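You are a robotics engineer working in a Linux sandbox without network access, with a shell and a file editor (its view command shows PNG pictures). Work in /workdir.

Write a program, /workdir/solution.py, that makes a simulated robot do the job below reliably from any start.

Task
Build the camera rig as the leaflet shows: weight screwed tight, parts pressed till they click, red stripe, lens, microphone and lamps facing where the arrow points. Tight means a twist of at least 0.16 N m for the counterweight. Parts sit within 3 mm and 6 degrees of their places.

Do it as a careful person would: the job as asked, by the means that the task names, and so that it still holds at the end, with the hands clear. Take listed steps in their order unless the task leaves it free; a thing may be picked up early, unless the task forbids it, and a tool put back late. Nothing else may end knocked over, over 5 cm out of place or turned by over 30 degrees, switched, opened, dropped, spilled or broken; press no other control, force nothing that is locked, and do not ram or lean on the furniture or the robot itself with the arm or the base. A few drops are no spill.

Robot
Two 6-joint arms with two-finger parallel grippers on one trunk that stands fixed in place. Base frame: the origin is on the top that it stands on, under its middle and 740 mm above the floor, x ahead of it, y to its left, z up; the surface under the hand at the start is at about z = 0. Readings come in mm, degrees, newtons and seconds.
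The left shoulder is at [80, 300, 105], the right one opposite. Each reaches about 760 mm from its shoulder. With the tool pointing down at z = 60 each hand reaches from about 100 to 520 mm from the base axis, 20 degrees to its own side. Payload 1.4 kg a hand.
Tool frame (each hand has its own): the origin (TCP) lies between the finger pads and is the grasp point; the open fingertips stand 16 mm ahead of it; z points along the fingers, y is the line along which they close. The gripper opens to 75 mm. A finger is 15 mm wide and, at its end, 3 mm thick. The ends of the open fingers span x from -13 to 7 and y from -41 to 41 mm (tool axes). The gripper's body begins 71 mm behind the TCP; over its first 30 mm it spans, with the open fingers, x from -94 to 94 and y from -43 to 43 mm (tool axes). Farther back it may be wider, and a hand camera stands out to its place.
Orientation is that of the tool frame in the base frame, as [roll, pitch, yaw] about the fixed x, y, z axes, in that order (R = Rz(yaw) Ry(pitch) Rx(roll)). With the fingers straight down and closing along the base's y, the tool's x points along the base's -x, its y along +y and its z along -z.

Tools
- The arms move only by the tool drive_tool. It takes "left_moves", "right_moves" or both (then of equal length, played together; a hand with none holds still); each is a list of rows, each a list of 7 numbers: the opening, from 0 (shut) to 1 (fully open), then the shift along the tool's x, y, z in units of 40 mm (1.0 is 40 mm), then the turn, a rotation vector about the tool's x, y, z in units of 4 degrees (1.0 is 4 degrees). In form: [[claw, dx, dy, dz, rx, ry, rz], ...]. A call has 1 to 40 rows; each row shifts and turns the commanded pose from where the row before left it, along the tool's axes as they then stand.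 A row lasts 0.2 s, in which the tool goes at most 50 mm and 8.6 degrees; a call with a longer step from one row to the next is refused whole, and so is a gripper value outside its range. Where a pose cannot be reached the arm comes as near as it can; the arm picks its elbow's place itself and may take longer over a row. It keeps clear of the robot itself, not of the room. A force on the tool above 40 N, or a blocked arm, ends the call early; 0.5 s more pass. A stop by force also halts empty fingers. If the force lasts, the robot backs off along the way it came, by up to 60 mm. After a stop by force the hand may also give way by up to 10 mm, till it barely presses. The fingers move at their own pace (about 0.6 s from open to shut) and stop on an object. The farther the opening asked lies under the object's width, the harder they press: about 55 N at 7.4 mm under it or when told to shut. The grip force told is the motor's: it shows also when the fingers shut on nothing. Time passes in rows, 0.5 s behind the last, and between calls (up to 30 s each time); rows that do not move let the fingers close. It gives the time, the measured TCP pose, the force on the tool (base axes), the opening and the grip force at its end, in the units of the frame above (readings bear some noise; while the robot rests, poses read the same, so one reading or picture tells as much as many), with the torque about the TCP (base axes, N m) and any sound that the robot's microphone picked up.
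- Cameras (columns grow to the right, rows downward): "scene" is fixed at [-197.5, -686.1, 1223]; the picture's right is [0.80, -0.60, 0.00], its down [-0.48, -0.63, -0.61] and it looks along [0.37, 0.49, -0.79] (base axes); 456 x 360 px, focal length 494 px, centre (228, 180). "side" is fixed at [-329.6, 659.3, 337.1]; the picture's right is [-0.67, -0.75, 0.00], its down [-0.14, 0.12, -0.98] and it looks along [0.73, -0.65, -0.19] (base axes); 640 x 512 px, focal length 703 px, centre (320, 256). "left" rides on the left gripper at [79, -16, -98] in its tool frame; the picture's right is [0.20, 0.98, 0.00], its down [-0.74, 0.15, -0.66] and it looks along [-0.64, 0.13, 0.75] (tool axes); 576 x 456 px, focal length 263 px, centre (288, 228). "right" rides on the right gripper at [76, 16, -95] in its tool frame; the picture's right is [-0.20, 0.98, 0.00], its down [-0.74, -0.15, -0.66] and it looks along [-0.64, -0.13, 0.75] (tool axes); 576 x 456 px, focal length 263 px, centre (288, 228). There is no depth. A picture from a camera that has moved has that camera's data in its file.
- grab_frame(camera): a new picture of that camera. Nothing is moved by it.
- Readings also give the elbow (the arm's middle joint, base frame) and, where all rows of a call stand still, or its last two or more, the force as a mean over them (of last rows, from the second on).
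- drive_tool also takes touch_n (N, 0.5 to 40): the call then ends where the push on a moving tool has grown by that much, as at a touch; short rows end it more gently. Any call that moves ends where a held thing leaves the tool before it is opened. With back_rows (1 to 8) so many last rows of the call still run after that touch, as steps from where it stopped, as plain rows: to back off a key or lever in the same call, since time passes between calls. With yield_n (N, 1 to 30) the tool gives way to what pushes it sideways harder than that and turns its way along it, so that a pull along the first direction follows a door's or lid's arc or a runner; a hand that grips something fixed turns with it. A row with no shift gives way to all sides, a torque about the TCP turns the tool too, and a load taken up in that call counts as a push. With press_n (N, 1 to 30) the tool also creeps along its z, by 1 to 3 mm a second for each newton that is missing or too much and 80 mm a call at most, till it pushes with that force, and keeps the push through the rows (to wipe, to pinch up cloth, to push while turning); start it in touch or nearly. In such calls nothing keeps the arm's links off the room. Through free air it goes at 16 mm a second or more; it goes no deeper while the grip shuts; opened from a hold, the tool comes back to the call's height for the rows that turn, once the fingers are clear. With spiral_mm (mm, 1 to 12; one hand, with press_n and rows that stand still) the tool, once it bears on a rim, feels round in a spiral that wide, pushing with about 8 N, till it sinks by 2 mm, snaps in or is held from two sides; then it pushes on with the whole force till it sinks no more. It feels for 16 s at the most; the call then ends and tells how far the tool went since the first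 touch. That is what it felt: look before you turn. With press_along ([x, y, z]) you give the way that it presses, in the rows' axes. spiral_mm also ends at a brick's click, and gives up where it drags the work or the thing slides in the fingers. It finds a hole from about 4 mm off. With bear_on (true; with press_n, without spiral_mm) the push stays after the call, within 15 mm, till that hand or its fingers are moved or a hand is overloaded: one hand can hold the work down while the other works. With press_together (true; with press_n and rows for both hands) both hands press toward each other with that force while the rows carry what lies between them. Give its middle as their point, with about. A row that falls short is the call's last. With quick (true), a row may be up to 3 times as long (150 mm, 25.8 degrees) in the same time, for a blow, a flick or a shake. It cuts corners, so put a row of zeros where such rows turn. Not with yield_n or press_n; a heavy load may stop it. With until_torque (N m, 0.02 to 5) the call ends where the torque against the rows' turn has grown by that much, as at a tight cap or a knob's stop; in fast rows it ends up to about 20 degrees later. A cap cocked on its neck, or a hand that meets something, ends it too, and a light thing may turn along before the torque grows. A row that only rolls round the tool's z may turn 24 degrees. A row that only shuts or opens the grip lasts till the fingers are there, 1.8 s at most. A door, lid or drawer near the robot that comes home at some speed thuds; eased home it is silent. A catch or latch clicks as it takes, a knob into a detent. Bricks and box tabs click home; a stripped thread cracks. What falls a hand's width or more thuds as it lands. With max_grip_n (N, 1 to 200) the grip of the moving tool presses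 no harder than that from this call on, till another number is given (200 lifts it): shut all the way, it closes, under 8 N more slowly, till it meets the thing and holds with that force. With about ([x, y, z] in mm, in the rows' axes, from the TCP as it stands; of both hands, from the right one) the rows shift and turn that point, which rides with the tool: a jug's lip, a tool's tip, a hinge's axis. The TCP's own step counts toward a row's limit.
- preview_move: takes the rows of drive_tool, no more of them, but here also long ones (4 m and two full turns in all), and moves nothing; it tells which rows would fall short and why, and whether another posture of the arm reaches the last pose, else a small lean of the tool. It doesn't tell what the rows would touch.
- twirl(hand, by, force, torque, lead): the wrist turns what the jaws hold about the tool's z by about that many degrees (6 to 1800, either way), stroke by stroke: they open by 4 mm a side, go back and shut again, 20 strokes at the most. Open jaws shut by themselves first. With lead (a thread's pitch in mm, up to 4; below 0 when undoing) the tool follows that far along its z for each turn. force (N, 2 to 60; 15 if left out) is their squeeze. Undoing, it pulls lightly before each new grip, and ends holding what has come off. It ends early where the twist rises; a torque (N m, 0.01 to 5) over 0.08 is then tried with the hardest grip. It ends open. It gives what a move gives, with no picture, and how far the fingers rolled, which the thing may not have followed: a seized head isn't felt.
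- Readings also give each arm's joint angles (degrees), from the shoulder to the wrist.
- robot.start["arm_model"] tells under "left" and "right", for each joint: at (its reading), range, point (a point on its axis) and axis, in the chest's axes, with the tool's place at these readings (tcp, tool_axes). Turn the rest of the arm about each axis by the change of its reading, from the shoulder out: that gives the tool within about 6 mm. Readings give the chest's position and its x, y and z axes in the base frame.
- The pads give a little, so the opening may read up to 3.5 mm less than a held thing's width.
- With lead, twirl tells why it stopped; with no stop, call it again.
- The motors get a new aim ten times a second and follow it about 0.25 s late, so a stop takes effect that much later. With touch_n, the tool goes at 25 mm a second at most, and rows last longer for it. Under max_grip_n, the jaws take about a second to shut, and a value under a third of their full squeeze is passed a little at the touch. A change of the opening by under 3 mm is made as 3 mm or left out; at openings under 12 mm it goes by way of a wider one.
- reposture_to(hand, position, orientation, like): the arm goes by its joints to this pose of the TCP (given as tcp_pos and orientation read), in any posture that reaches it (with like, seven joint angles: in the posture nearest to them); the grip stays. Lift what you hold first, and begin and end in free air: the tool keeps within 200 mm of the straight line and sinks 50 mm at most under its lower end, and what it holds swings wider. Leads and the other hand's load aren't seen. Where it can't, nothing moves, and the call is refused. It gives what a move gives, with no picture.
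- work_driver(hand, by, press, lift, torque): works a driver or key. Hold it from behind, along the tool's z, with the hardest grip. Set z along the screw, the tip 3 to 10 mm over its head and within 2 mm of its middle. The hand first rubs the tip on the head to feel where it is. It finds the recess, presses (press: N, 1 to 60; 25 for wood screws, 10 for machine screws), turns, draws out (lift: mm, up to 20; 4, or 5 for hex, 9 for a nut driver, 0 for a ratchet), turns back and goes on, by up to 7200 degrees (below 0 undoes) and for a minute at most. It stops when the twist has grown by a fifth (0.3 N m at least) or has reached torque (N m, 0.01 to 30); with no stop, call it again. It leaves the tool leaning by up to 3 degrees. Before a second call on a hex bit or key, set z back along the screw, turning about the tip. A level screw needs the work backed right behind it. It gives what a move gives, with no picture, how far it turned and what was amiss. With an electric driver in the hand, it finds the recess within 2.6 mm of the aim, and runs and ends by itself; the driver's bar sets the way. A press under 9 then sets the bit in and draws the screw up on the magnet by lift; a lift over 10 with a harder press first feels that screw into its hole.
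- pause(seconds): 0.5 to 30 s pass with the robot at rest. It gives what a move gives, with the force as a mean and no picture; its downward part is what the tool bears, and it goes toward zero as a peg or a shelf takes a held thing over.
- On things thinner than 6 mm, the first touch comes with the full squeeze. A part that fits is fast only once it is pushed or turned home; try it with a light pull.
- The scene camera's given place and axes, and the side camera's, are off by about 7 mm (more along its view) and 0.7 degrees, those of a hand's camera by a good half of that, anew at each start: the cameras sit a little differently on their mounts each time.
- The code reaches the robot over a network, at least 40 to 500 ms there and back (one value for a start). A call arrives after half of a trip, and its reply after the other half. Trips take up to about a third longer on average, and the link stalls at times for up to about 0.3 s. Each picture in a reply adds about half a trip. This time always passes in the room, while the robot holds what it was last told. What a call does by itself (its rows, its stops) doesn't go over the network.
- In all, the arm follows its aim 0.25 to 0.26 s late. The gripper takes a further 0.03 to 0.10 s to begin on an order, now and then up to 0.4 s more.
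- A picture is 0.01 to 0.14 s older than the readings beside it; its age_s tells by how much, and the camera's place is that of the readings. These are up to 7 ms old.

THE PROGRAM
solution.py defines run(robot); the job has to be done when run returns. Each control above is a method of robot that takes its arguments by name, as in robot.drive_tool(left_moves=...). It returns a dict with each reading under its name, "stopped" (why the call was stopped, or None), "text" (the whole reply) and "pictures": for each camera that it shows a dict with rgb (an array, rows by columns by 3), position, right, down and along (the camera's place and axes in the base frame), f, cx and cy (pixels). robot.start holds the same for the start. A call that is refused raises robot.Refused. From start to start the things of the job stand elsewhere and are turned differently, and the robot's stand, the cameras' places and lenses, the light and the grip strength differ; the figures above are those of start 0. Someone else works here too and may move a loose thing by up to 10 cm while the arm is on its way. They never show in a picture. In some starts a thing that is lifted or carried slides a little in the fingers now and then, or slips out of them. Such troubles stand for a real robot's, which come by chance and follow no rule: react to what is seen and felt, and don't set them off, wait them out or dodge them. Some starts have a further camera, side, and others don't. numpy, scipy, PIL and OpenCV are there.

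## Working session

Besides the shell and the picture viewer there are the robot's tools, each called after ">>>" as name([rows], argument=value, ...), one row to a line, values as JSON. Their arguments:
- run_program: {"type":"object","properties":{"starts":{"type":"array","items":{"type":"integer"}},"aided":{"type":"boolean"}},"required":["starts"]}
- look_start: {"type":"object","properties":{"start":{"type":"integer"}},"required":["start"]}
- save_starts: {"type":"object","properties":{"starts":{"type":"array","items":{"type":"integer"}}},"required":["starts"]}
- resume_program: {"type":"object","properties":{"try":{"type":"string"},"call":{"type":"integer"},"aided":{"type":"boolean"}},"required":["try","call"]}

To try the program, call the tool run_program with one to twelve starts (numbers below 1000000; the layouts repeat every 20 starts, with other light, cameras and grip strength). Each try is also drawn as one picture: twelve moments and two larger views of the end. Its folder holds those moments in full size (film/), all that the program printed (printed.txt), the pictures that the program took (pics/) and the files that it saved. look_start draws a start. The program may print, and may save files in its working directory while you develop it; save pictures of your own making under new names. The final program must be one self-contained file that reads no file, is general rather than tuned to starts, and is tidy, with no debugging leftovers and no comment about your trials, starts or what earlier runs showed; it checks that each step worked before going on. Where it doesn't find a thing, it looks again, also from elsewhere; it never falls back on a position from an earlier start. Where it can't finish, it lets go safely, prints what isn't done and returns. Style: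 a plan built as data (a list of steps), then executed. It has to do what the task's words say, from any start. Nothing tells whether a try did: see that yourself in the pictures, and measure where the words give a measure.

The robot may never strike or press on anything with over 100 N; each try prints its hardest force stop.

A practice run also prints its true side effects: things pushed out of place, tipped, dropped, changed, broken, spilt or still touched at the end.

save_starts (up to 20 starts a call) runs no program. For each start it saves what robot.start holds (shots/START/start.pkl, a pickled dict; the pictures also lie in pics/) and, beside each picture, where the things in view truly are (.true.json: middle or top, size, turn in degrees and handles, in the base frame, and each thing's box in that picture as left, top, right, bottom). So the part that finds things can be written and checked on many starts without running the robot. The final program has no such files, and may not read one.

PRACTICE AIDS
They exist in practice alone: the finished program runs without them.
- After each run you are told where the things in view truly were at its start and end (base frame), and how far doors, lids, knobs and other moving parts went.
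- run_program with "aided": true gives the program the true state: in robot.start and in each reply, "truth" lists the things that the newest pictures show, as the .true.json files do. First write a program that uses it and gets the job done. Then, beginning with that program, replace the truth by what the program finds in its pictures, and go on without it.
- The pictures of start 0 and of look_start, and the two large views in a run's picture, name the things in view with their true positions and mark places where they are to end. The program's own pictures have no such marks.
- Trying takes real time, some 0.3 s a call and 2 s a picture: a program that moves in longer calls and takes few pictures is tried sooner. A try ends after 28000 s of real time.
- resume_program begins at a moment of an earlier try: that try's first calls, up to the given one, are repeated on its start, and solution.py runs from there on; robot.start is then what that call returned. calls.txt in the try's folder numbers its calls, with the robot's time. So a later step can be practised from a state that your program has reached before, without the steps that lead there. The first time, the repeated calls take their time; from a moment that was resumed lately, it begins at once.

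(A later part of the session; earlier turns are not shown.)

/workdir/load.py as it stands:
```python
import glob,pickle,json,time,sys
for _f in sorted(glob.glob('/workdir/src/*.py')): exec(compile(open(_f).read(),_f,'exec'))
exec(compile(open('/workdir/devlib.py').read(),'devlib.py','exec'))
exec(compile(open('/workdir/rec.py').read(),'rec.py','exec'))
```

```bash
cd /workdir; cat src/j_eyes.py src/k_legs.py
```

```text
# ---------------------------------------------------------------- looking

# Joint angles of the left arm, high above the table, from which its camera sees all of its half.
SURVEY = ((0, -10, 80, 90, 0, 0), (-45, 5, 70, 70, 40, -45), (-50, 5, 65, 60, 5, 105), (-60, -15, 80, 90, -15, 105),
          (-65, -15, 95, 80, -35, 105), (5, -10, 75, 90, 25, 95), (30, -30, 95, 80, 15, 70),
          (40, -15, 85, 90, 0, 85), (15, 0, 70, 88, 0, -60))
FLAT = spread((2, 2, 0.15), (0.08, 0.08, 1.5))
LEANING = spread(2.5, 3)
IN_HAND = spread((1.5, 0.6, 1.5), (1, 2, 1))
SLID = spread((10, 0.5, 14), (0.7, 12, 0.7))
SEATED = spread(0.3, (0.25, 0.25, 1.5))
SHIFTED = spread((10, 10, 0.5), (0.5, 0.5, 10))
# A line of sight, in a hand camera's frame, that is clear of the fingers.
SIGHT = unit((0, -0.42, 1))


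def play(body):
    """How far a part may be off its seat: the tall, slim ones can lean."""
    return spread(0.4, 1.5) if body.name in ('lamp', 'filter') else SEATED


class Eyes:
    """Finds the bodies with the hands' cameras and keeps the world's estimate up to date."""

    def __init__(self, world, hands, parts):
        self.world, self.hands, self.parts, self.rounds = world, hands, parts, 0

    def view(self, arm, ignored=()):
        """A new view, with its camera placed by all that it shows but the ignored bodies."""
        world = self.world
        view = world.snap(arm)
        for _ in range(2 if world.known() else 0):
            feet = [body for body in world.known() if body.name == 'foot' and body not in ignored]
            shown = world.fit(view, feet, ignored)
            if sum(length * (share - 0.7) for length, share in shown.values()) >= 0:
                break
            world.unsettle(arm, spread(3, 1.2))
        return view

    def follow(self, body, views, deviations):
        """Brings a body's pose up to date, in case it has slid in the fingers or been shifted. False if it is gone."""
        T, finder = body.place(), Finder(self.world, views, body)
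        found, length, share = finder.near(T, freedom(T, body.parent.place() if body.held else pose(body.middle()), deviations))
        if (length < 25 or share < 0.8) and finder.denies(found):
            return False
        if body.part.stray(T, found) > 2.5:
            self.world.put(body, body.T @ inv(T) @ found, IN_HAND if body.held else np.minimum(deviations, LEANING), body.parent)
        return True

    def check(self, arms, bodies, deviations=SHIFTED):
        """Looks with these arms at bodies that may have moved, and raises a setback if any loose body is gone."""
        world = self.world
        views = [self.view(arm, [body for body in bodies if body.held]) for arm in arms]
        gone = [body for body in bodies if not self.follow(body, views, SLID if body.held else deviations) and not body.held]
        for view in views:
            gone += [body for body, (length, share) in world.fit(view).items()
                     if length > 25 and share < 0.35 and body.parent is None and body.name != 'board'
                     and body not in bodies and not self.follow(body, views, SHIFTED)]
        for body in gone:
            world.doubt(body)
        if gone:
            raise Setback(f'the {gone[0].name} is not where it was')
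        return views

    def viewpoints(self, arm, points, across, room):
        """Joint angles, the best first, from which a camera sees the points from the side of another line of sight."""
        world, chance, count = self.world, self.world.chance(), 20000
        cameras = np.tile(np.eye(4), (count, 1, 1))
        cameras[:, :3, :3] = Rotation.from_quat(chance.normal(size=(count, 4))).as_matrix()
        ways, distances = cameras[:, :3, :3] @ SIGHT, chance.uniform(150, 330, count)
        cameras[:, :3, 3] = points.mean(0) - distances[:, None] * ways
        q = arm.solve(cameras @ inv(arm.mount))
        costs = distances / 150 - 1.5 * ways[:, 2] + 1.5 * np.abs(ways @ unit(across * (1, 1, 0)))
        index = np.flatnonzero((arm.margin(q) > 5) & (ways[:, 2] < -0.1) & (ways[:, 2] > -0.85))
        if len(index):
            index = index[room.arm_clearance(q[index], self.hands.burden(arm, 30)) > 20]
        index = index[np.argsort(costs[index])[:120]]
        balls, scene = world.other(arm).balls(), [(body.shape, body.place()) for body in world.known()]
        for k in index:
            eye = cameras[k, :3, 3]
            along = unit(points - eye) @ (balls[:, :3] - eye).T
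            hidden = (((balls[:, :3] - eye) ** 2).sum(1) - along ** 2 < (balls[:, 3] + 8) ** 2).any(1)
            depth = cast(points - eye, [(shape, shifted(T, -eye)) for shape, T in scene])[0]
            costs[k] += 6 * (hidden | (depth < 0.85)).mean()
        return q[index[np.argsort(costs[index])]]

    def go_to(self, arm, stations):
        """Takes the arm to the first of these joint angles that there is a clear way to. False if there is none."""
        for q in stations:
            try:
                corners = Room(self.world, arm).route(q, self.hands.burden(arm, 30), [(120, 0)])
            except Setback:
                continue
            self.hands.follow(arm, corners)
            return True
        return False

    def join(self, worker, points, tools):
        """Brings the other arm's camera to watch points, clear of the worker's coming poses. Returns who sees them."""
        helper = self.world.other(worker)
        helper.claw, room = 0, Room(self.world, helper)
        for q in worker.solve(np.array(tools)):
            room.add_arm(worker, q)
        stations = self.viewpoints(helper, points, points.mean(0) - (worker.place() @ worker.mount)[:3, 3], room)
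        return [worker, helper] if self.go_to(helper, stations[:9:3]) else [worker]

    def look_round(self, places=()):
        """Views of the whole table, each time from a little elsewhere, and more of these places on it."""
        world, hands, views, chance = self.world, self.hands, [], np.random.default_rng(self.rounds)
        ring = np.array([rot(EZ, yaw) @ (70, 0, 25) for yaw in range(0, 360, 30)])
        for arm in world.arms:
            hands.make_way(arm)
            arm.claw, room, held = 0, Room(world, arm), world.held_by(arm)
            if held:
                self.follow(held, [self.view(arm, [held])], SLID)
            room.add(pose(), (-900, -900, 0), (900, 900, 100), 0)
            stations = mirrored(arm, SURVEY)
            if self.rounds:
                stations += chance.normal(0, (6, 2, 2, 2, 6, 8), stations.shape)
                stations = stations[(arm.margin(stations) > 0) & (room.arm_clearance(stations, hands.burden(arm, 30)) > 15)]
            extra = [self.viewpoints(arm, ring + place * (1, 1, 0), across, room)[:2] for place in places for across in (EX, EY)
                     if not held]
            for options in [*stations[:, None], *extra]:
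                if self.go_to(arm, options):
                    views.append(self.view(arm, world.doubted))
            hands.park(arm)
        self.rounds += 1
        self.place_cameras(views)
        return views

    def place_cameras(self, views):
        for view in views:
            self.world.mount_camera(view)

    def calibrate(self, views, foot, board):
        """Learns the arms' errors from views of the foot, and then of the board too."""
        world, standing = self.world, [arm.reading for arm in self.world.arms]
        prior = world.cov.copy()

        def in_view(view):
            return view.sees(view.project(apply(inv(view.T) @ foot.T, foot.shape.points))).mean()

        finder = Finder(world, views, foot)
        guesses = (finder.upright(site, 1)[0] for _, site in itertools.islice(finder.sites(), 3))
        for guess in (T @ pose(R=rot(EZ, yaw)) for T in guesses for yaw in (0, 90, 180, 270, 30, 60, 120, 150)):
            world.put(foot, guess, spread((15, 15, 0.1), (0.05, 0.05, 4)))
            clear = sorted((view for view in views if in_view(view) > 0.35), key=in_view, reverse=True)
            shares = [world.fit(view, [foot]).get(foot, (0, 0))[1] for view in clear]
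            if shares and np.median(shares) > 0.8:
                self.place_cameras(views)
                self.find(foot, views)
                if self.find(board, views):
                    break
            world.cov, foot.T = prior.copy(), None
            for arm in world.arms:
                arm.errors[:] = 0
        for view in sorted(views, key=in_view, reverse=True) if foot.found else ():
            world.fit(view, [foot])
        for arm, reading in zip(world.arms, standing):
            world.stand(arm, reading)
        self.place_cameras(views)

    def find(self, body, views, guesses=()):
        """Searches the views for a body, with all that is on it, and tries the guesses too. True if it is there."""
        part, solids = body.part, self.world.solids(body)
        if len(solids) > len(part.shape.solids):
            body.part = Part(solids)
        found = Finder(self.world, views, body).search(guesses)
        body.part = part
        if found:
            self.world.put(body, found[0], FLAT if found[1] else LEANING)
        return bool(found)

    def look_again(self, seat):
        """Checks each body in new views and searches for those in doubt, which may also have come to lie at a seat."""
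        world = self.world
        views = self.look_round([T[:3, 3] for T in world.doubted.values() if T is not None])
        for body in [body for body in world.bodies if body.part.exact and body.name != 'board' and not body.held]:
            T, parent, place = body.T, body.parent, body.place() if body.found else None
            if body.found and body not in world.doubted:
                if not Finder(world, views, body).denies(place) if parent else self.follow(body, views, SHIFTED):
                    continue
            if parent is None or parent.found:
                body.T = None
                self.find(body, views, [guess for guess in (place, seat(body)) if guess is not None])
                if parent and (not body.found or body.part.stray(place, body.T) < 4):
                    world.put(body, T, play(body), parent)
        world.doubted.clear()


# ---------------------------------------------------------------- choosing grasps

REGRASP_COST = 5.0
SKEWS = (0, 9, -9)


class Target:
    """Poses that a body may be put at, how deep it goes in there, with which grasps, and what it costs to go on."""

    def __init__(self, places, depth=0.0, wanted=True, onward=0.0):
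        self.places, self.depth, self.wanted = np.array(places), depth, wanted
        self.onward = np.broadcast_to(onward, len(self.places))


class Leg:
    """One hand's share in moving a body: to a place, or into the other hand.

    The body is first renamed to its like pose. In that frame the tool takes it at 'take' and has it at 'hold'."""

    def __init__(self, cost=np.inf, arm=None, part=None, grasp=None, like=None, hold=None, skew=0, place=None):
        self.cost, self.arm, self.like, self.hold, self.place = cost, arm, like, hold, place
        self.last, self.next = False, None
        if part:
            self.grip, self.rises, self.take = part.grips[grasp], part.rises[grasp], hold @ pose(R=rot(EX, skew))

    def suits(self, body):
        """Whether the body lies in the leg's hand as planned."""
        return body.parent is self.arm and max(gap(inv(body.T), self.hold)) < 5


def cheapest(*legs):
    return min(legs, key=lambda leg: leg.cost)


class Mover:
    """Plans how a body gets to its seat, if need be by way of other places or of the other hand."""

    def __init__(self, world, body, depth=0.0, shunned=()):
        """depth is how deep the body now sits in something. shunned lists (arm, grip) that have failed."""
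        self.world, self.body, self.part = world, body, body.part
        self.rooms = [Room(world, arm, [body], alone=True) for arm in world.arms]
        if body.held:
            self.part = self.part.with_grasp(inv(body.T), body.parent.grip)
            self.takes = np.full((2, 1, len(self.part.grasps)), np.inf)
            self.likes, self.skews = np.zeros((2,) + self.takes.shape, int)
            self.takes[world.arms.index(body.parent), 0, -1] = 0
        else:
            options = [self.costs(Target([body.place()], depth), skew) for skew in SKEWS[:1 if depth else None]]
            costs, likes = np.swapaxes(options, 0, 1)
            self.skews, self.takes = costs.argmin(0), costs.min(0) + self.part.costs
            self.likes = np.take_along_axis(likes, self.skews[None], 0)[0].astype(int)
        self.takes += [[[1.5 * shunned.count((arm, grip)) for grip in self.part.grips]] for arm in world.arms]

    def costs(self, target, skew=0, wanted=(True, True)):
        """Costs and like poses, each by arm, place and grasp."""
        found = [room.grasp_costs(self.part, target.places, target.depth, want & target.wanted, skew)
                 for room, want in zip(self.rooms, wanted)]
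        return np.array([costs for costs, _ in found]), np.array([likes for _, likes in found])

    def ends(self, target):
        """What it costs to get to the target with each arm and grasp."""
        return (self.costs(target)[0] + target.onward[:, None]).min(1, keepdims=True) + self.part.costs

    def taking(self, cost, a, g, like=0, place=None):
        first, second = self.part.symmetries[[self.likes[a, 0, g], like]]
        return Leg(cost, self.world.arms[a], self.part, g, first @ inv(second), second @ self.part.grasps[g],
                   SKEWS[self.skews[a, 0, g]], place)

    def leg(self, target):
        """The best leg to one of the target's places."""
        if not len(target.places):
            return Leg()
        puts, likes = self.costs(target, wanted=np.isfinite(self.takes[:, 0]))
        way = np.linalg.norm(target.places[:, :3, 3] - self.body.place()[:3, 3], axis=1)
        total = self.takes + puts + (target.onward + way / 400)[:, None]
        a, p, g = np.unravel_index(total.argmin(), total.shape)
        return self.taking(total[a, p, g], a, g, likes[a, p, g], target.places[p])

    def by_way_of(self, stops, target):
        """The best leg to one of the stops, from which a second one gets to the target."""
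        ends, best = self.ends(target), Leg()
        for batch in np.array_split(stops.places, 1 + len(stops.places) // 200):
            onward = (self.costs(Target(batch, stops.depth), wanted=np.isfinite(ends[:, 0]))[0] + ends).min((0, 2))
            onward += np.linalg.norm(batch[:, :3, 3] - target.places[0, :3, 3], axis=1) / 400 + 1
            good = np.isfinite(onward)
            best = cheapest(best, self.leg(Target(batch[good], stops.depth, onward=onward[good])))
            if best.cost < 1.5 * REGRASP_COST:
                break
        return best

    def hand_to_hand(self, target):
        """The best leg into the other hand, from which the body gets to the target with at most one more handover."""
        part, ends = self.part, self.ends(target)[:, 0]
        for _ in range(2):
            further, options = np.full(ends.shape, np.inf), []
            for a in (0, 1):
                for g in np.argsort(ends[1 - a])[:min(30, np.isfinite(ends[1 - a]).sum())]:
                    for hold in part.symmetries @ part.grasps[g]:
                        room = part.room_beside(hold, part.grips[g])
                        costs = np.where(room > 2, ends[1 - a, g] + 3 + 12 / np.abs(room), np.inf)
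                        further[a] = np.minimum(further[a], costs + part.costs)
                        costs += self.takes[a, 0]
                        options += [(costs[h], a, h, g, hold) for h in np.flatnonzero(np.isfinite(costs))]
            for cost, a, h, g, hold in sorted(options, key=lambda option: option[0])[:25]:
                leg = self.taking(cost, a, h)
                leg.next = Leg(0, self.world.arms[1 - a], part, g, np.eye(4), hold)
                leg.place = self.meeting(leg)
                if leg.place is not None:
                    return leg
            ends = further
        return Leg()

    def meeting(self, leg):
        """A pose of the body in the air at which it can pass from the leg's hand to the next; or None."""
        chance, count = self.world.chance(), 30000
        places = np.tile(np.eye(4), (count, 1, 1))
        places[:, :3, :3] = Rotation.from_quat(chance.normal(size=(count, 4))).as_matrix()
        places[:, :3, 3] = chance.uniform((130, -150, 100), (450, 150, 420), (count, 3))
        costs, balls = places[:, 2, 3] / 300, []
        for side in (leg, leg.next):
            for back in (0, BACK_OFF):
                margin = side.arm.margin(side.arm.solve(places @ side.hold @ pose(-back * EZ)))
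                places, costs = places[margin > 5], (costs + 5 / np.maximum(margin, 5))[margin > 5]
        if not len(places):
            return None
        for side in (leg, leg.next):
            room, arm = self.rooms[self.world.arms.index(side.arm)], side.arm
            q = arm.solve(np.array([places @ side.hold @ pose(-back * EZ) for back in (0, BACK_OFF)]))
            costs += np.abs(q[0] - HOME)[:, 1:4].sum(1) / 300
            for stage in q:
                clear = room.arm_clearance(stage, np.r_[arm.hand_balls(40), carried(inv(side.hold), self.part.balls)])
                costs += np.where(clear > 8, 20 / np.abs(clear), np.inf)
            balls.append(np.concatenate([arm.link_balls(q[0]), carried(arm.tool_at(q[0]), WRIST_BALLS)], 1))
        costs[apart(*balls) < 20] = np.inf
        return places[costs.argmin()] if np.isfinite(costs).any() else None

    def free_places(self, R, site):
        """Poses in random order at which the body, turned by R, lies flat and clear of the rest and of the site."""
        board = next(body for body in self.world.bodies if body.name == 'board')
        chance, count = self.world.chance(), 3000
        places = stepped(np.c_[chance.uniform((140, -480), (520, 480), (count, 2)), np.zeros((count, 3)),
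                               chance.uniform(-np.pi, np.pi, count)])
        lying = pose(R=R)
        lying[2, 3] = -apply(lying, self.part.balls[:, :3])[:, 2].min()
        places = places @ lying
        points = apply(inv(board.place()), carried(places, self.part.balls)[..., :3])
        beyond = (np.abs(points[..., :2]) - board.shape.high[:2]).max(2)
        on_board = beyond.max(1) < -6
        places[on_board, 2, 3] += BOARD_TOP
        places = places[on_board | (beyond.min(1) > 8)]
        room = Room(self.world, self.world.arms[0], [self.body, board], alone=True)
        room.add(*site, 15)
        return places[room.clearance(carried(places, self.part.balls), table=False) > 15][:1000]

    def towards(self, seat, site, slots=None):
        """The next leg towards a seat. A body that only stands in slots may also pass from hand to hand."""
        best = self.leg(seat)
        best.last = True
        if best.cost < REGRASP_COST + 1:
            return best
        stops = slots or Target(self.free_places(np.eye(3), site))
        best = cheapest(best, self.by_way_of(stops, seat))
        if np.isinf(best.cost) and slots:
            best = self.hand_to_hand(seat)
        elif np.isinf(best.cost) and angle_between(self.body.place()[:3, 2], EZ) > 5:
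            nearness = np.linalg.norm(stops.places[:, :3, 3] - seat.places[0, :3, 3], axis=1) / 100
            near = np.argsort(nearness)[:300]
            upright = Target(stops.places[near], onward=nearness[near])
            best = cheapest(self.leg(upright), self.by_way_of(self.aside(site), upright))
        return self.away(site, slots) if np.isinf(best.cost) and self.body.held else best

    def away(self, site, slots=None):
        """A leg that gets the held body out of the hand: upright if that can be done, if need be a little askew."""
        axis = self.part.grasps[-1][:3, 1]
        turns = [side @ rot(axis, sign * lean) for sides in (SIDES_DOWN[:1], SIDES_DOWN[1:])
                 for lean in range(0, 48, 8) for side in sides for sign in (1, -1)[:1 + bool(lean)]]
        targets = itertools.chain([slots] if slots else [], (Target(self.free_places(R, site)) for R in turns))
        return next((leg for leg in map(self.leg, targets) if np.isfinite(leg.cost)), Leg())

    def aside(self, site):
        """Free places for the body, on the side that is now lowest."""
        return Target(self.free_places(max(SIDES_DOWN, key=lambda R: R[2] @ self.body.place()[2, :3]), site))


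def fingertip_pose(world, body):
    """The arm and the pose of its shut hand that best bear on a body's crown, and the point on the tool that does."""
    turns = np.array([rot(EZ, heading) @ rot(EY, 180 - lean) @ rot(EZ, roll) for lean in range(5, 55, 5)
                      for heading in range(0, 360, 15) for roll in range(0, 360, 90)])
    corners = np.array([(x, y, FINGER[0, 0]) for x in FINGER[0, 1:3] for y in (-FINGER[0, 3], FINGER[0, 3])])
    weights = np.exp(-turns[:, 2] @ corners.T)
    tips = weights @ corners / weights.sum(1, keepdims=True)
    tools = np.tile(np.eye(4), (len(turns), 1, 1))
    tools[:, :3, :3], tools[:, :3, 3] = turns, apply(body.place(), body.part.crown) - (turns @ tips[..., None])[..., 0]
    options = []
    for arm in world.arms:
        low, near, high = q = arm.solve(np.array([pose(z * EZ) @ tools for z in (-12, 15, LIFT)]))
        margin, balls = arm.margin(q).min(0), arm.hand_balls(0)
        index = np.flatnonzero(margin > 3)
        if len(index):
            room = np.minimum(Room(world, arm, alone=True).arm_clearance(near[index], balls) - 6,
                              Room(world, arm, [body], alone=True).arm_clearance(low[index], balls))
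            way = np.linalg.norm(tools[index, :3, 3] - arm.place()[:3, 3], axis=1)
            costs = 4 * turns[index, 2, 2] + 6 / margin[index] + 6 / np.maximum(room, 0.1) + way / 600
            options += [(cost, arm, k) for cost, k, clear in zip(costs, index, room) if clear > 2]
    if not options:
        raise Setback(f'there is no room to press on the {body.name}')
    _, arm, k = min(options, key=lambda option: option[0])
    return arm, tools[k], tips[k]
```

```bash
cd /workdir; head -c 29000 src/l_job.py
```

```text
# ---------------------------------------------------------------- handling parts

SLOT_DEPTH = 12.0
# How far a part goes over its peg before it has to be pressed.
EASY_WAY = 5.5


class Handling:
    """Takes, carries, hands over and puts down bodies."""

    def __init__(self, robot):
        self.world, self.parts = World(robot), make_parts()
        self.hands = Hands(robot, self.world)
        self.eyes = Eyes(self.world, self.hands, self.parts)
        self.foot, self.board, self.stand = [self.new_body(kind) for kind in ('foot', 'board', 'stand')]
        self.shunned = []

    def new_body(self, kind):
        return self.world.new_body(kind, self.parts[kind])

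    def sunk(self, body):
        """How deep a loose body stands in a slot."""
        return SLOT_DEPTH if body.name == 'filter' and not body.held and body.place()[2, 2] > 0.9 else 0.0

    def mover(self, body):
        return Mover(self.world, body, self.sunk(body), self.shunned)

    def way_out(self, body, leg, tool):
        """How wide the fingers can open at a pose of the tool, and two poses on their way out from there."""
        room, narrow = Room(self.world, leg.arm, [body], alone=True), leg.arm.hand_balls(leg.grip.opening(0))
        stages, clear = room.ways_out(tool[None], narrow, leg.rises and (tool @ inv(leg.hold))[2, 2] > 0.96)
        return leg.grip.opening(min(clear[0] + 2, room.arm_clearance(leg.arm.solve(tool[None]), narrow)[0])), stages[:, 0]

    def back_off(self, body, leg):
        """Opens the fingers and takes the hand away from the body."""
        opening, stages = self.way_out(body, leg, leg.arm.place())
        self.hands.grip(leg.arm, opening)
        self.hands.line(leg.arm, stages[0], 7)
        self.hands.line(leg.arm, stages[1])

    def reach(self, body, leg):
        """Brings the open hand round the body, looking on the way. False if the body has moved too far for that."""
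        arm, hands, planned = leg.arm, self.hands, body.place()
        arm.claw, stages = self.way_out(body, leg, planned @ leg.take)
        near, far = inv(planned) @ stages
        hands.travel(arm, arm.solve(planned @ far))
        self.eyes.check([arm], [body])
        if body.part.stray(planned, body.place()) > 8:
            return False
        hands.line(arm, body.place() @ near)
        hands.settle(arm, body.place() @ near, 2, 1)
        hands.settle(arm, body.place() @ leg.take, 1.2, 3)
        return True

    def pinch(self, body, leg):
        """Shuts the fingers on the body, which then lies square between them."""
        arm, arm.grip = leg.arm, leg.grip
        self.hands.grip(arm, 0, max_grip_n=200)
        if not max(leg.grip.width - 5, 1) < arm.opening < leg.grip.width + 3:
            missed = Setback(f'the fingers shut to {arm.opening:.1f} mm on the {body.name}')
            self.shunned.append((arm, leg.grip))
            self.world.doubt(body)
            self.back_off(body, leg)
            raise missed
        T, point, axis = inv(arm.place()) @ body.place(), leg.hold[:3, 3], leg.hold[:3, 1]
        T = turned(T, turn_between(T[:3, :3] @ axis, EY), apply(T, point))
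        self.world.put(body, shifted(T, -apply(T, point)[1] * EY), IN_HAND, arm)

    def lift(self, body, depth):
        """Draws a held body straight up out of that depth, and clear."""
        arm, start = body.parent, body.parent.place()
        if depth:
            self.hands.shift(arm, (depth + 2) * EZ)
        self.hands.line(arm, arm.eased(shifted(start, (depth + LIFT) * EZ)), 8)
        self.eyes.check([arm], [body])

    def take(self, body, leg):
        depth = self.sunk(body)
        self.hands.make_way(leg.arm)
        if self.reach(body, leg):
            self.pinch(body, leg)
            self.lift(body, depth)

    def hand_over(self, body, leg):
        giver = leg.arm
        self.hands.make_way(giver)
        self.hands.travel(giver, giver.solve(leg.place @ leg.hold))
        if self.reach(body, leg.next):
            self.pinch(body, leg.next)
            self.hands.grip(giver, leg.grip.opening(6))
            self.hands.line(giver, giver.place() @ pose(-BACK_OFF * EZ))
            self.hands.park(giver)
            self.eyes.check([leg.next.arm], [body])

    def hover(self, body, base, T, height):
        """The tool's pose that has the held body at a height over the pose T on a base."""
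        return shifted(base.place() @ T, height * EZ) @ inv(body.T)

    def height(self, body, base, T):
        return (inv(base.place() @ T) @ body.place())[2, 3]

    def line_up(self, body, leg, base, T, depth):
        """Carries the held body to just over a place on a base and lines it up by the sight of both hands.

        Returns the arms that watch, or nothing if the body has slid too far in the fingers on the way."""
        arm, hands, root = leg.arm, self.hands, self.stand if base is self.stand else self.foot
        hands.make_way(arm)
        hands.travel(arm, arm.solve(arm.eased(self.hover(body, base, T, depth + LIFT))))
        points = body.part.skin.points[::3]
        points = apply(base.place() @ T, points[points[:, 2] < 45] * (0.5, 1, 1) + (0, 0, depth))
        tool = self.hover(body, base, T, 0)
        arms = self.eyes.join(arm, points, [tool, self.way_out(body, leg, tool)[1][1]])
        self.eyes.check(arms, [root, body])
        for _ in range(3):
            if not leg.suits(body) or gap(tool, self.hover(body, base, T, 0))[0] > 12:
                break
            hands.settle(arm, self.hover(body, base, T, depth + 4), 1.5, 3, body.T[:3, 3])
            self.eyes.check(arms, [body])
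            if gap(arm.place(), self.hover(body, base, T, depth + 4))[0] < 3:
                return arms
        return None

    def over_rim(self, body, base, T, depth):
        return self.world.clicked() or self.height(body, base, T) < depth - 0.65 * EASY_WAY

    def enter(self, body, base, T, depth):
        """Gets a lined up body over the rim of its peg or slot: straight down, or else by feeling round."""
        arm, hands = body.parent, self.hands
        hands.settle(arm, self.hover(body, base, T, depth + 2), 0.7, 6, body.T[:3, 3])
        hands.shift(arm, (depth - 7 - self.height(body, base, T)) * EZ, 1.5)
        if not self.over_rim(body, base, T, depth):
            hands.shift(arm, 2 * EZ)
            hands.feel_round(arm)
        level = pose(body.place()[:3, 3], (base.place() @ T)[:3, :3])
        if gap(body.place(), level)[1] > 2 and self.over_rim(body, base, T, depth) and not self.world.clicked():
            hands.line(arm, level @ inv(body.T))

    def slide_in(self, body, base, T, depth):
        """Lets a lined up filter down into a slot, to its bottom."""
        self.enter(body, base, T, depth)
        if self.over_rim(body, base, T, depth):
            self.hands.push(body.parent, body.place()[:3, 3], 10, self.height(body, base, T) + 5)
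        if self.height(body, base, T) > 4:
            self.withdraw(body, base, T, depth, 'did not go into its slot')

    def press_on_top(self, body):
        """Presses on a body's crown with shut fingers, until it clicks."""
        hands = self.hands
        arm, tool, tip = fingertip_pose(self.world, body)
        hands.make_way(arm)
        arm.claw, tool = 0, inv(body.place()) @ tool
        hands.travel(arm, arm.solve(shifted(body.place() @ tool, LIFT * EZ)))
        self.eyes.check([arm], [self.foot])
        hands.settle(arm, shifted(body.place() @ tool, 5 * EZ), 1, 4, tip)
        hands.push(arm, apply(arm.place(), tip), 34, 22, self.world.clicked)
        hands.line(arm, shifted(body.place() @ tool, LIFT * EZ))

    def withdraw(self, body, base, T, depth, why):
        self.shunned.append((body.parent, body.parent.grip))
        self.lift(body, max(depth - self.height(body, base, T), 0))
        raise Miss(f'the {body.name} {why}')

    def let_go(self, body, leg, base, T):
        self.world.put(body, T, play(body) if base else FLAT, base)
        self.back_off(body, leg)

    def put_down(self, body, leg):
        arm, hands = leg.arm, self.hands
        if body.name == 'filter' and leg.place[2, 2] > 0.9:
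            T = inv(self.stand.place()) @ leg.place
            if not self.line_up(body, leg, self.stand, T, SLOT_DEPTH):
                return
            self.slide_in(body, self.stand, T, SLOT_DEPTH)
            self.let_go(body, leg, self.stand, T)
        else:
            hands.make_way(arm)
            hands.travel(arm, arm.solve(arm.eased(shifted(leg.place, LIFT * EZ) @ inv(body.T))))
            self.eyes.check([arm], [body])
            if not leg.suits(body):
                return
            hands.settle(arm, shifted(leg.place, 5 * EZ) @ inv(body.T), 2, 2, body.T[:3, 3])
            hands.shift(arm, (leg.place[2, 3] - 2.5 - body.place()[2, 3]) * EZ, 2)
            self.let_go(body, leg, None, body.part.settled(leg.place))
        self.eyes.check([arm], [body])


# ---------------------------------------------------------------- the job


class Step:
    """One line of the plan. A part goes onto an earlier one, at a seat in that one's frame, this deep."""

    def __init__(self, action, name, kind=None, onto=None, seat=(0, 0, 0), depth=0.0):
        self.action, self.name, self.kind, self.onto = action, name, kind, onto
        self.seat, self.depth = pose(seat), depth


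PLAN = [
    Step('find', 'parts'),
    Step('mount', 'counterweight', 'weight', 'foot', (0, 62, 23), 8.0),
    Step('tighten', 'counterweight', 'weight', 'foot', (0, 62, 17)),
    Step('press', 'column', 'column', 'foot', (0, -15, 17), 18.3),
    Step('press', 'cross rail', 'rail', 'column', (0, 0, 99.7), 10.0),
    Step('press', 'camera', 'camera', 'cross rail', (0, 0, 16.1), 8.4),
    Step('press', 'microphone', 'microphone', 'camera', (0, -0.4, 65.4), 8.1),
    Step('press', 'first lamp', 'lamp', 'cross rail', (115, 0, 16.1), 11.7),
    Step('press', 'second lamp', 'lamp', 'cross rail', (-115, 0, 16.1), 11.7),
    Step('slide', 'first filter', 'filter', 'first lamp', (0, -6.7, 43.8), 44.0),
    Step('slide', 'second filter', 'filter', 'second lamp', (0, -6.7, 43.8), 44.0),
    Step('inspect', 'rig'),
]
TRIES = 7
THREAD_PITCH = 1.5
# Degrees: a step in turning the counterweight, and how far it runs before the end of its thread is near.
TURN_STEP, FREE_TURN = 5, 1320
# The twist (N m) that is read, with the wrist's friction in it, when the counterweight is well tight.
TIGHT = 0.36


class Job(Handling):
    """Carries out the plan. Each action is a method that takes its step, and raises a setback if it did not work."""

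    def __init__(self, robot):
        super().__init__(robot)
        self.fitted, self.done, self.screwed = {'foot': self.foot}, [], 0

    def todo(self):
        return [step for step in PLAN if step not in self.done]

    def loose(self):
        return [body for body in self.world.bodies if len(body.part.grasps) and body not in self.fitted.values()]

    def site(self):
        """The box on the table that the rail will stand over."""
        return self.foot.place() @ pose((0, -15, 0)), (-140, -15, 0), (140, 15, 100)

    def seat(self, step):
        return self.fitted[step.onto].place() @ step.seat

    def find(self, step):
        world, eyes = self.world, self.eyes
        for arm in world.arms if not eyes.rounds else ():
            self.hands.follow(arm, [arm.joints(), HOME, mirrored(arm, PARKED)])
        views = eyes.look_round()
        eyes.calibrate(views, self.foot, self.board)
        if not self.foot.found:
            raise Miss('the foot and its board were not found')
        for slot in SLOTS:
            world.put(self.new_body('filter'), pose(slot), spread((1.5, 1.5, 0.3), 1), self.stand)
        for kind in ('leaflet', 'laundry tub', 'towel tub', 'napkin tub'):
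            eyes.find(self.new_body(kind), views)
        eyes.find(self.stand, views)
        for kind in ('column', 'rail', 'camera', 'lamp', 'lamp', 'microphone', 'weight'):
            eyes.find(self.new_body(kind), views)
        for body in self.loose():
            if not body.found and body.name != 'filter':
                eyes.find(body, views)
            if not body.found:
                world.doubt(body)

    def tidying(self, step):
        """A body that is in the hand or on the site for no reason, with a leg that puts it aside; or None."""
        others = [body for body in self.loose() if body.found and body.name not in (step.kind, 'filter')]
        if step.kind == 'rail' and not any(map(self.world.held_by, self.world.arms)):
            T, low, high = self.site()
            points = [apply(inv(T) @ body.place(), body.part.balls[:, :3]) for body in others]
            others = [body for body, p in zip(others, points) if np.maximum(low - p, p - high)[:, :2].max(1).min() < 12]
        else:
            others = [body for body in others if body.held]
        for body in others:
            mover = self.mover(body)
            leg = mover.leg(mover.aside(self.site()))
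            if np.isfinite(leg.cost):
                return body, leg
        return None

    def free_slots(self, body):
        """The empty slots of the stand, if the body is a filter."""
        places = [self.stand.place() @ pose(slot) for slot in SLOTS if self.stand.found]
        others = [other.place()[:3, 3] for other in self.loose() if other is not body and other.found]
        places = [T for T in places if all(norm(T[:3, 3] - p) > 10 for p in others)]
        return Target(places, SLOT_DEPTH) if body.name == 'filter' else None

    def next_leg(self, step):
        """The body to use for a step, and its next leg."""
        bodies, options = [body for body in self.loose() if body.name == step.kind], []
        for body in [body for body in bodies if body.held] or [body for body in bodies if body.found]:
            seat = Target([self.seat(step)], step.depth)
            options.append((body, self.mover(body).towards(seat, self.site(), self.free_slots(body))))
        if not options or np.isinf(min(leg.cost for _, leg in options)):
            for body in bodies:
                self.world.doubt(body)
            raise Setback(f'no way was found to bring the {step.name}' if options else f'the {step.name} was not found')
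        return min(options, key=lambda option: option[1].cost)

    def fetch(self, step, rim=0.0):
        """Brings a step's part to just over its seat and the rim there. Returns it, its last leg and who watches."""
        for _ in range(16):
            body, leg = self.tidying(step) or self.next_leg(step)
            self.world.rename(body, leg.like)
            if body.parent is not leg.arm:
                self.take(body, leg)
            if not leg.suits(body):
                continue
            if leg.next:
                self.hand_over(body, leg)
            elif not leg.last:
                self.put_down(body, leg)
            else:
                arms = self.line_up(body, leg, self.fitted[step.onto], step.seat, step.depth + rim)
                if arms:
                    self.world.heard = ''
                    return body, leg, arms
        raise Setback(f'the {step.name} could not be brought to its seat')

    def leave(self, step, body, leg, arms, height=0.0):
        """Lets go of a part at its seat or, if it has not clicked, at this height; and sees that it stays there."""
        world, base = self.world, self.fitted[step.onto]
        T, self.fitted[step.name] = shifted(step.seat, 0 if world.clicked() else height * EZ), body
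        world.loosen(self.foot, FLAT / 2)
        self.let_go(body, leg, base, T)
        views = self.eyes.check(arms, [self.foot])
        if not world.clicked():
            if not self.eyes.follow(body, views, LEANING) or body.part.stray(body.T, T) > (9 if height else 5):
                self.lose(body, f'the {step.name} did not stay at its seat')
            if not height:
                world.put(body, T, play(body), base)

    def lose(self, body, why):
        """Takes a part to be loose again, and not known to be where it was."""
        self.world.put(body, body.place(), LEANING)
        self.world.doubt(body)
        raise Setback(why)

    def mount(self, step):
        """Sets the counterweight onto its stud, down to where the thread begins."""
        if step.name not in self.fitted:
            body, leg, arms = self.fetch(step)
            self.enter(body, self.foot, step.seat, step.depth)
            if not self.over_rim(body, self.foot, step.seat, step.depth):
                self.withdraw(body, self.foot, step.seat, step.depth, 'did not go over its stud')
            self.screwed = 0
            self.leave(step, body, leg, arms)

    def longest_stroke(self, body):
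        """The leg whose hand can turn the counterweight farthest, and its poses on the way in the weight's frame."""
        grasp, best = np.argmin(body.part.grasps[:, 2, 2] + 0.01 * body.part.costs), (None, [])
        turns = np.array([pose(R=rot(EZ, -yaw)) @ body.part.grasps[grasp] for yaw in range(0, 720, TURN_STEP)])
        for arm in self.world.arms:
            tools = arm.eased(body.place() @ turns)
            q = arm.solve(tools)
            room = Room(self.world, arm, [body], alone=True).arm_clearance(q, arm.hand_balls(60))
            runs, count = ndimage.label((arm.margin(q) > 3) & (tools[:, 2, 2] < -0.998) & (room > 2))
            best = max([best] + [(arm, turns[runs == k + 1]) for k in range(count)], key=lambda run: len(run[1]))
        arm, turns = best
        if len(turns) < 6:
            raise Setback('there is no room to turn the counterweight')
        return Leg(0, arm, body.part, grasp, np.eye(4), turns[0]), turns[:41]

    def stroke(self, arm, tools):
        """Turns the gripped counterweight through poses of the tool: briskly while it runs free, then step by step.

        Returns the last pose reached, and whether the twist has risen there and holds against a little more."""
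        def reached():
            return int(np.argmin([gap(arm.place(), T)[1] for T in tools]))

        def holds(goal):
            return self.hands.drive(arm, [goal])[f'{arm.name}_moment'][2] > TIGHT

        brisk = tools[1:1 + max(FREE_TURN - self.screwed, 0) // TURN_STEP]
        if len(brisk) and not self.hands.drive(arm, brisk, until_torque=TIGHT)['stopped'] and len(brisk) == len(tools) - 1:
            return reached(), False
        for goal in tools[reached() + 1:]:
            if holds(goal) and holds(turned(arm.place(), rot(EZ, -1), arm.place()[:3, 3])):
                return reached(), True
        return reached(), False

    def tighten(self, step):
        """Screws the counterweight down, stroke by stroke. If it resists early, it has to do so in three grips."""
        body, hands = self.fitted[step.name], self.hands
        leg, turns = self.longest_stroke(body)
        arm, resisted, limit = leg.arm, 0, self.screwed + 2 * FREE_TURN
        hands.make_way(arm)
        if not self.reach(body, leg):
            raise Setback('the counterweight has moved')
        while resisted < 3 and self.screwed < limit:
            hands.grip(arm, 0)
            if abs(arm.opening - leg.grip.width) > 3:
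                break
            reached, tight = self.stroke(arm, arm.eased(shifted(body.place(), -0.5 * EZ) @ turns))
            self.screwed += TURN_STEP * max(reached, 1)
            resisted = (resisted + (3 if self.screwed > FREE_TURN else 1)) * tight
            body.T[2, 3] = max(body.T[2, 3] - THREAD_PITCH * TURN_STEP * reached / 360, step.seat[2, 3])
            hands.grip(arm, 60)
            if resisted < 3:
                hands.drive(arm, arm.eased(body.place() @ turns[reached::-1]))
                hands.settle(arm, arm.eased(body.place() @ turns[0]), 1.5, 2)
        self.back_off(body, leg)
        self.world.loosen(self.foot, FLAT)
        self.eyes.check([arm], [self.foot])
        if resisted < 3:
            self.world.doubt(body)
            raise Setback('the counterweight did not get tight')
        self.world.put(body, step.seat, SEATED, self.foot)

    def press(self, step):
        """Sets a part onto its peg and presses it home: in the hand if that has it over the peg, or else on its top."""
        world, base = self.world, self.fitted[step.onto]
        if step.name not in self.fitted:
            body, leg, arms = self.fetch(step)
            self.enter(body, base, step.seat, step.depth)
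            if self.over_rim(body, base, step.seat, step.depth) and norm(leg.grip.point[:2]) < 20:
                self.hands.push(leg.arm, self.seat(step)[:3, 3], 34, self.height(body, base, step.seat) + 10, world.clicked)
            if not world.clicked():
                self.eyes.check(arms, [body])
                if not self.over_rim(body, base, step.seat, step.depth) or body.part.stray(body.place(), self.seat(step)) > 22:
                    self.withdraw(body, base, step.seat, step.depth, 'did not go over its peg')
            self.leave(step, body, leg, arms, step.depth - EASY_WAY)
        body = self.fitted[step.name]
        if not world.clicked():
            self.press_on_top(body)
        if not world.clicked():
            self.lose(body, f'the {step.name} did not click')
        world.put(body, step.seat, play(body), base)

    def slide(self, step):
        if step.name not in self.fitted:
            body, leg, arms = self.fetch(step, 8)
            self.slide_in(body, self.fitted[step.onto], step.seat, step.depth)
            self.leave(step, body, leg, arms)

    def inspect(self, step):
        """Looks the rig over from both sides, and takes the hands clear."""
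        world, views = self.world, []
        points = np.array([body.middle() for body in self.fitted.values()])
        for arm in world.arms:
            self.hands.make_way(arm)
            if self.eyes.go_to(arm, self.eyes.viewpoints(arm, points, EY, Room(world, arm))[:9:3]):
                views.append(self.eyes.view(arm))
            self.hands.park(arm)
        for name, body in self.fitted.items():
            if Finder(world, views, body).denies(body.place()):
                world.doubt(body)
                raise Setback(f'the {name} was not seen at its seat')

    def recover(self):
        """Finds everything afresh, and takes up again the steps of parts that have come off."""
        steps = [step for step in self.todo() if step.onto in self.fitted]
        for arm in self.world.arms:
            self.hands.rise(arm)
        self.eyes.look_again(lambda body: self.seat(steps[0]) if steps and steps[0].kind == body.name and self.foot.found else None)
        for name, body in list(self.fitted.items()):
            if body.parent is None and body is not self.foot:
                del self.fitted[name]
                self.done = [step for step in self.done if step.name != name]
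        if not self.foot.found:
            raise Setback('the foot was not found')

    def put_away(self, body):
        leg = self.mover(body).away(self.site(), self.free_slots(body))
        if np.isfinite(leg.cost):
            self.world.rename(body, leg.like)
            self.put_down(body, leg)

    def retire(self):
        """Puts down whatever is held and takes the hands clear."""
        for arm in self.world.arms:
            for _ in range(3):
                try:
                    if self.world.held_by(arm):
                        self.put_away(self.world.held_by(arm))
                    self.hands.rise(arm)
                    self.hands.park(arm)
                except (Setback, self.world.robot.Refused) as setback:
                    print(f'While leaving off: {setback}.')

    def work(self):
        """Goes through the plan. After every other miss the part in hand is put down, and everything is found afresh."""
        setbacks, unsure, afresh = self.world.setbacks, False, False
        while self.todo() and setbacks.count(self.todo()[0]) < TRIES:
            try:
                for body in [body for body in self.loose() if body.held and afresh]:
                    self.put_away(body)
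                if unsure or self.world.doubted:
                    self.recover()
                step, unsure, afresh = self.todo()[0], False, False
                getattr(self, step.action)(step)
                self.done.append(step)
            except (Setback, self.world.robot.Refused) as setback:
                print(f'Setback: {setback}.')
                setbacks.append(self.todo()[0])
                afresh = isinstance(setback, Miss) and not afresh and setbacks.count(setbacks[-1]) % 2 == 0
                unsure = bool(self.done) and (afresh or not isinstance(setback, Miss))
        self.retire()
        for step in self.todo():
            print(f'Not done: {step.action} the {step.name}.')


def run(robot):
    Job(robot).work()
```

```bash
cd /workdir; cat t24.py; cat rec.py; cat tr.sh; cat ed.py; cat cal.py; ls runs | tail -30
```

```text
from rp import *
def at_check(run,n,P=None):
    """job restored just before the check that takes picture n"""
    L=Log(run); C=pickle.load(open(L.dir+'/checks.pkl','rb'))
    d,arms,bodies=[c for c in C if c[0]['count']<n][-1]
    st=L.start if L.first==0 else pickle.load(open(sorted(glob.glob(L.dir+'/ck_*.pkl'))[0],'rb'))['start']
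    r=Replay.__new__(Replay); r.log=L.log; r.start=st; r.i=d['count']+1-L.first
    job=Job(Recorder(r,st,d['count'])); restore(job,d); w=job.world
    return job,[w.arms[a] for a in arms],[w.bodies[b] for b in bodies]
if __name__=='__main__':
    ims=[]
    for n in map(int,sys.argv[2:]):
        job,arms,bodies=at_check(sys.argv[1],n); w=job.world
        vs=[job.eyes.view(a) for a in arms]; v=vs[min(len(vs)-1,n-(w.robot.count-len(vs))-1)]
        ims.append(overlay(w,v,1.5))
    tile(ims,W=1730)

class Recorder:
    def __init__(s,robot,start=None,count=0):
        s.r=robot; s.start=start or robot.start; s.Refused=robot.Refused; s.log=[('start',{},s.start)]; s.count=count; s.truth={}
    def __getattr__(s,name):
        def f(**k):
            s.count+=1
            r=getattr(s.r,name)(**k); s.log.append((name,k,r))
            if TRACE: trace(s,name,k,r)
            return r
        return f
    def save(s): pickle.dump(s.log,open('log.pkl','wb'))
TRACE=True; LINES=[]; CHECKS=[]
def note(*a): LINES.append(' '.join(str(x) for x in a))
def say(*a): note(*a); print(*a)
USUAL=('clock','left_','right_','left joints','right joints','chest ','truth')
def extra(r): return ' | '.join(l for l in r['text'].split('\n') if l.strip() and not l.startswith(USUAL))[:300]
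WATCH=[]
def watch(r,h):
    out=''
    for n in filter(None,WATCH):
        c=[t for t in r.get('truth') or [] if NAMES.get(t['name'])==n]
        if c:
            t=min(c,key=lambda t:norm(np.subtract(t['centre'],r[h+'_tcp_pos']))); out+=' {%s %d %d %d y%d t%d}'%(n[:4],*t['centre'],t['yaw'],t['tilt'])
    return out
def trace(s,name,k,r):
    if name=='grab_frame': return
    h=k.get('hand') or ('left' if 'left_moves' in k else 'right'); o={a:b for a,b in k.items() if 'moves' not in a and a not in('hand','press_along')}
    note('  #%d'%s.count,name[:5],h[0],len(k.get(h+'_moves',[])),o or '',r[h+'_tcp_pos'],'F',r.get(h+'_mean force',r[h+'_contact_force']),'o',r[h+'_opening'],*(['M',r[h+'_moment']] if o or WATCH[:1]==['weight'] else []),extra(r).replace('; the commanded pose is now the measured one','').replace('stopped in row','STOP'),watch(r,h))
def snapshot(job):
    w=job.world; key={id(p):k for k,p in job.parts.items()}
    def grip(a):
        return next(((k,p.grips.index(a.grip)) for k,p in job.parts.items() if a.grip in p.grips),None)
    return dict(start=w.robot.start,count=w.robot.count,cov=w.cov.copy(),arms=[{k:(v.copy() if hasattr(v,'copy') else v) for k,v in a.__dict__.items() if k!='grip'} for a in w.arms],
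        grips=[grip(a) for a in w.arms],done=[PLAN.index(s) for s in job.done],screwed=job.screwed,heard=w.heard,rounds=job.eyes.rounds,doubted={w.bodies.index(b):T for b,T in w.doubted.items()},
        bodies=[(b.name,key[id(b.part)],None if b.T is None else b.T.copy(),None if b.parent is None else w.members.index(b.parent)) for b in w.bodies],fitted={k:w.bodies.index(b) for k,b in job.fitted.items()})
def restore(job,d):
    w=job.world; w.bodies=[]; w.members=w.members[:2]; w.cov=w.cov[:72,:72]
    for a,x,g in zip(w.arms,d['arms'],d.get('grips',[None]*2)): a.__dict__.update(x); a.grip=g and job.parts[g[0]].grips[g[1]]
    for n,k,T,p in d['bodies']: w.new_body(n,job.parts[k]).T=T
    for b,(n,k,T,p) in zip(w.bodies,d['bodies']): b.parent=None if p is None else w.members[p]
    w.cov=d['cov']; job.fitted={k:w.bodies[i] for k,i in d['fitted'].items()}; job.foot,job.board,job.stand=w.bodies[:3]
    job.screwed=d.get('screwed',0); w.heard=d.get('heard',''); job.done=[PLAN[i] for i in d.get('done',[0])]; job.eyes.rounds=d.get('rounds',1); w.doubted={w.bodies[i]:T for i,T in d.get('doubted',{}).items()}
def instrument(job,marks=True):
    w=job.world; fit=w.fit
    def traced(view,hinted=(),ignored=()):
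        doubtful=[b for b in w.known() if b.held and b not in ignored]; before={b:b.T for b in doubtful}; shown=fit(view,hinted,ignored)
        if job.done: note('  #%d look'%w.robot.count,view.arm.name[0],' '.join('%s:%.0f/%.2f'%(b.name[:4],*v) for b,v in shown.items() if v[0]>8),*['| d%s %s'%(b.name[:4],dd(difference(before[b],b.T)).round(1).tolist()) for b in doubtful])
        return shown
    w.fit=traced
    check=job.eyes.check
    def traced_check(arms,bodies,*a,**k):
        before={b:b.T for b in bodies}; d=snapshot(job); d.pop('start'); CHECKS.append((d,[w.arms.index(a) for a in arms],[w.bodies.index(b) for b in bodies]))
        try: return check(arms,bodies,*a,**k)
        finally:
            tr=w.robot.log[-1][2].get('truth') or []
            for b in bodies:
                c=[t for t in tr if NAMES.get(t['name'])==b.name]; t=min(c,key=lambda t:norm(b.middle()-t['centre'])) if c else None
                note('     CHECK',b.name,'moved',dd(difference(before[b],b.T)).round(1).tolist(),'est',np.r_[b.middle(),rpy(b.place())[3:]].round(1).tolist(),*(['true',t['centre'],'y',t['yaw'],'t',t['tilt']] if t else []))
    job.eyes.check=traced_check
    enter=job.enter
    def traced_enter(body,base,T,depth):
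        enter(body,base,T,depth); note('     ENTERED',dd(difference(base.place()@T,body.place())).round(1).tolist(),'of',depth)
    job.enter=traced_enter
    def wrap(name,after=None):
        f=getattr(job,name)
        def g(*a):
            if a and isinstance(a[0],Step): WATCH[:]=[a[0].kind,'foot']; note('STEP',a[0].action,a[0].name,'#%d'%w.robot.count)
            elif len(a)==1: note(' LEG',name,a[0].name,'#%d'%w.robot.count)
            elif a:
                leg=a[1]; WATCH[0:1]=[a[0].name]
                note(' LEG',name,a[0].name,leg.arm.name,'grip',list(dict.fromkeys(a[0].part.grips)).index(leg.grip),'tilt %.0f cost %.1f'%(angle_between(leg.hold[:3,2],-EZ),leg.cost),'last'*leg.last,'#%d'%w.robot.count)
            else: note('RECOVER #%d'%w.robot.count,[b.name for b in w.doubted])
            try: r=f(*a)
            except Exception as e:
                if not a or isinstance(a[0],Step): note('SETBACK #%d'%w.robot.count,repr(e))
                raise
            if name in('find','recover'): note('WORLD',' '.join('%s%s'%(b.name[:4],np.r_[b.middle(),rpy(b.place())[3:]].round().astype(int).tolist() if b.found else '?') for b in w.bodies))
            if marks and (not a or isinstance(a[0],Step)):
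                d=snapshot(job); d['done']+=[PLAN.index(s) for s in a]; pickle.dump(d,open('ck_%d.pkl'%w.robot.count,'wb')); note('CHECKPOINT #%d'%w.robot.count)
            return r
        setattr(job,name,g)
    for name in ('find','mount','tighten','press','slide','inspect','take','put_down','hand_over','line_up','recover','press_on_top','put_away'): wrap(name)
def dev_run(robot,body=Job.work,checkpoint=None):
    import traceback
    d=pickle.load(open(checkpoint,'rb')) if checkpoint else None; t0=time.time()
    robot=Recorder(robot,*((d['start'],d['count']) if d else ())); job=Job(robot)
    if d: restore(job,d); job.world.read(robot.pause(seconds=0.5))
    instrument(job)
    try: body(job)
    except Exception: say(traceback.format_exc()[-900:])
    say('calls',robot.count,'cpu %.0f wall %.0f'%(time.process_time(),time.time()-t0))
    pickle.dump(CHECKS,open('checks.pkl','wb')); robot.save(); open('trace.txt','w').write('\n'.join(LINES)+'\n')
# compact trace: tr.sh RUN FROM TO
awk -v a=$2 -v b=$3 '{ if (match($0,/#[0-9]+/)) n=substr($0,RSTART+1,RLENGTH-1)+0; if (n>=a && n<=b) print }' runs/$1/trace.txt | sed -e 's/ drive / /; s/{foot [^}]*}//; s/, /,/g; s/  */ /g; s/stops so far: [0-9]*,the hardest at [0-9]* N//; s/the [a-z]* tool went since the first touch/went/; s/ (left hand)//; s/ (right hand)//' | cut -c1-${4:-230}
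def sub(path, a, b, new):
    s=open(path).read(); i=s.index(a); j=s.index(b,i) if b else len(s)
    open(path,'w').write(s[:i]+new+s[j:])
def rep(path, old, new):
    s=open(path).read(); assert old in s,(path,old); open(path,'w').write(s.replace(old,new))
from load import *
import os
_P=[]
_mp=make_parts
def cached_parts():
    import hashlib
    h=hashlib.md5(b''.join(open(f'/workdir/src/{n}.py','rb').read() for n in('b_shapes','c_parts'))).hexdigest()[:8]; f=f'/workdir/v/parts_{h}.pkl'
    if not _P:
        if not os.path.exists(f): pickle.dump(_mp(),open(f,'wb'))
        _P.append(pickle.load(open(f,'rb')))
    return _P[0]
import load; load.make_parts=cached_parts
def calibrated(run):
    r=Replay(run); job=Job(Recorder(r)); w=job.world; V=survey_views(r,w); f=f'/workdir/v/cal_{run}.pkl'
    if os.path.exists(f): restore(job,pickle.load(open(f,'rb'))); job.eyes.place_cameras(V)
    else: job.eyes.calibrate(V,job.foot,job.board); pickle.dump(snapshot(job),open(f,'wb'))
    return job,V,r
def show(job,V,body):
    F=Finder(job.world,V,body)
    for rough,T in itertools.islice(F.sites(),5):
        m,f=F.best([*F.upright(T,2),*(F.toppled(T,4) if F.loose else ())]); print('  site',apply(T,body.shape.middle).round(),'rough %.0f'%rough,'->',np.r_[apply(f[0],body.shape.middle),rpy(f[0])[3:]].round(),'len %.0f share %.2f agree %.2f rate %.0f merit %.0f'%(f[1],f[2],F.agreement(f[0]),F.rate(f[0][None])[0],m))
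def world_line(w): return ' '.join('%s%s'%(b.name[:4],np.r_[b.middle(),rpy(b.place())[3:]].round().astype(int).tolist() if b.found else '?') for b in w.bodies)
017_start110
017_start111
017_start112
017_start113
017_start114
017_start115
017_start116
017_start117
017_start118
017_start119
018_start120
018_start121
018_start122
018_start123
018_start124
018_start125
018_start126
018_start127
018_start128
018_start129
019_start130
019_start131
019_start132
019_start133
019_start134
019_start135
019_start136
019_start137
019_start138
019_start139
```

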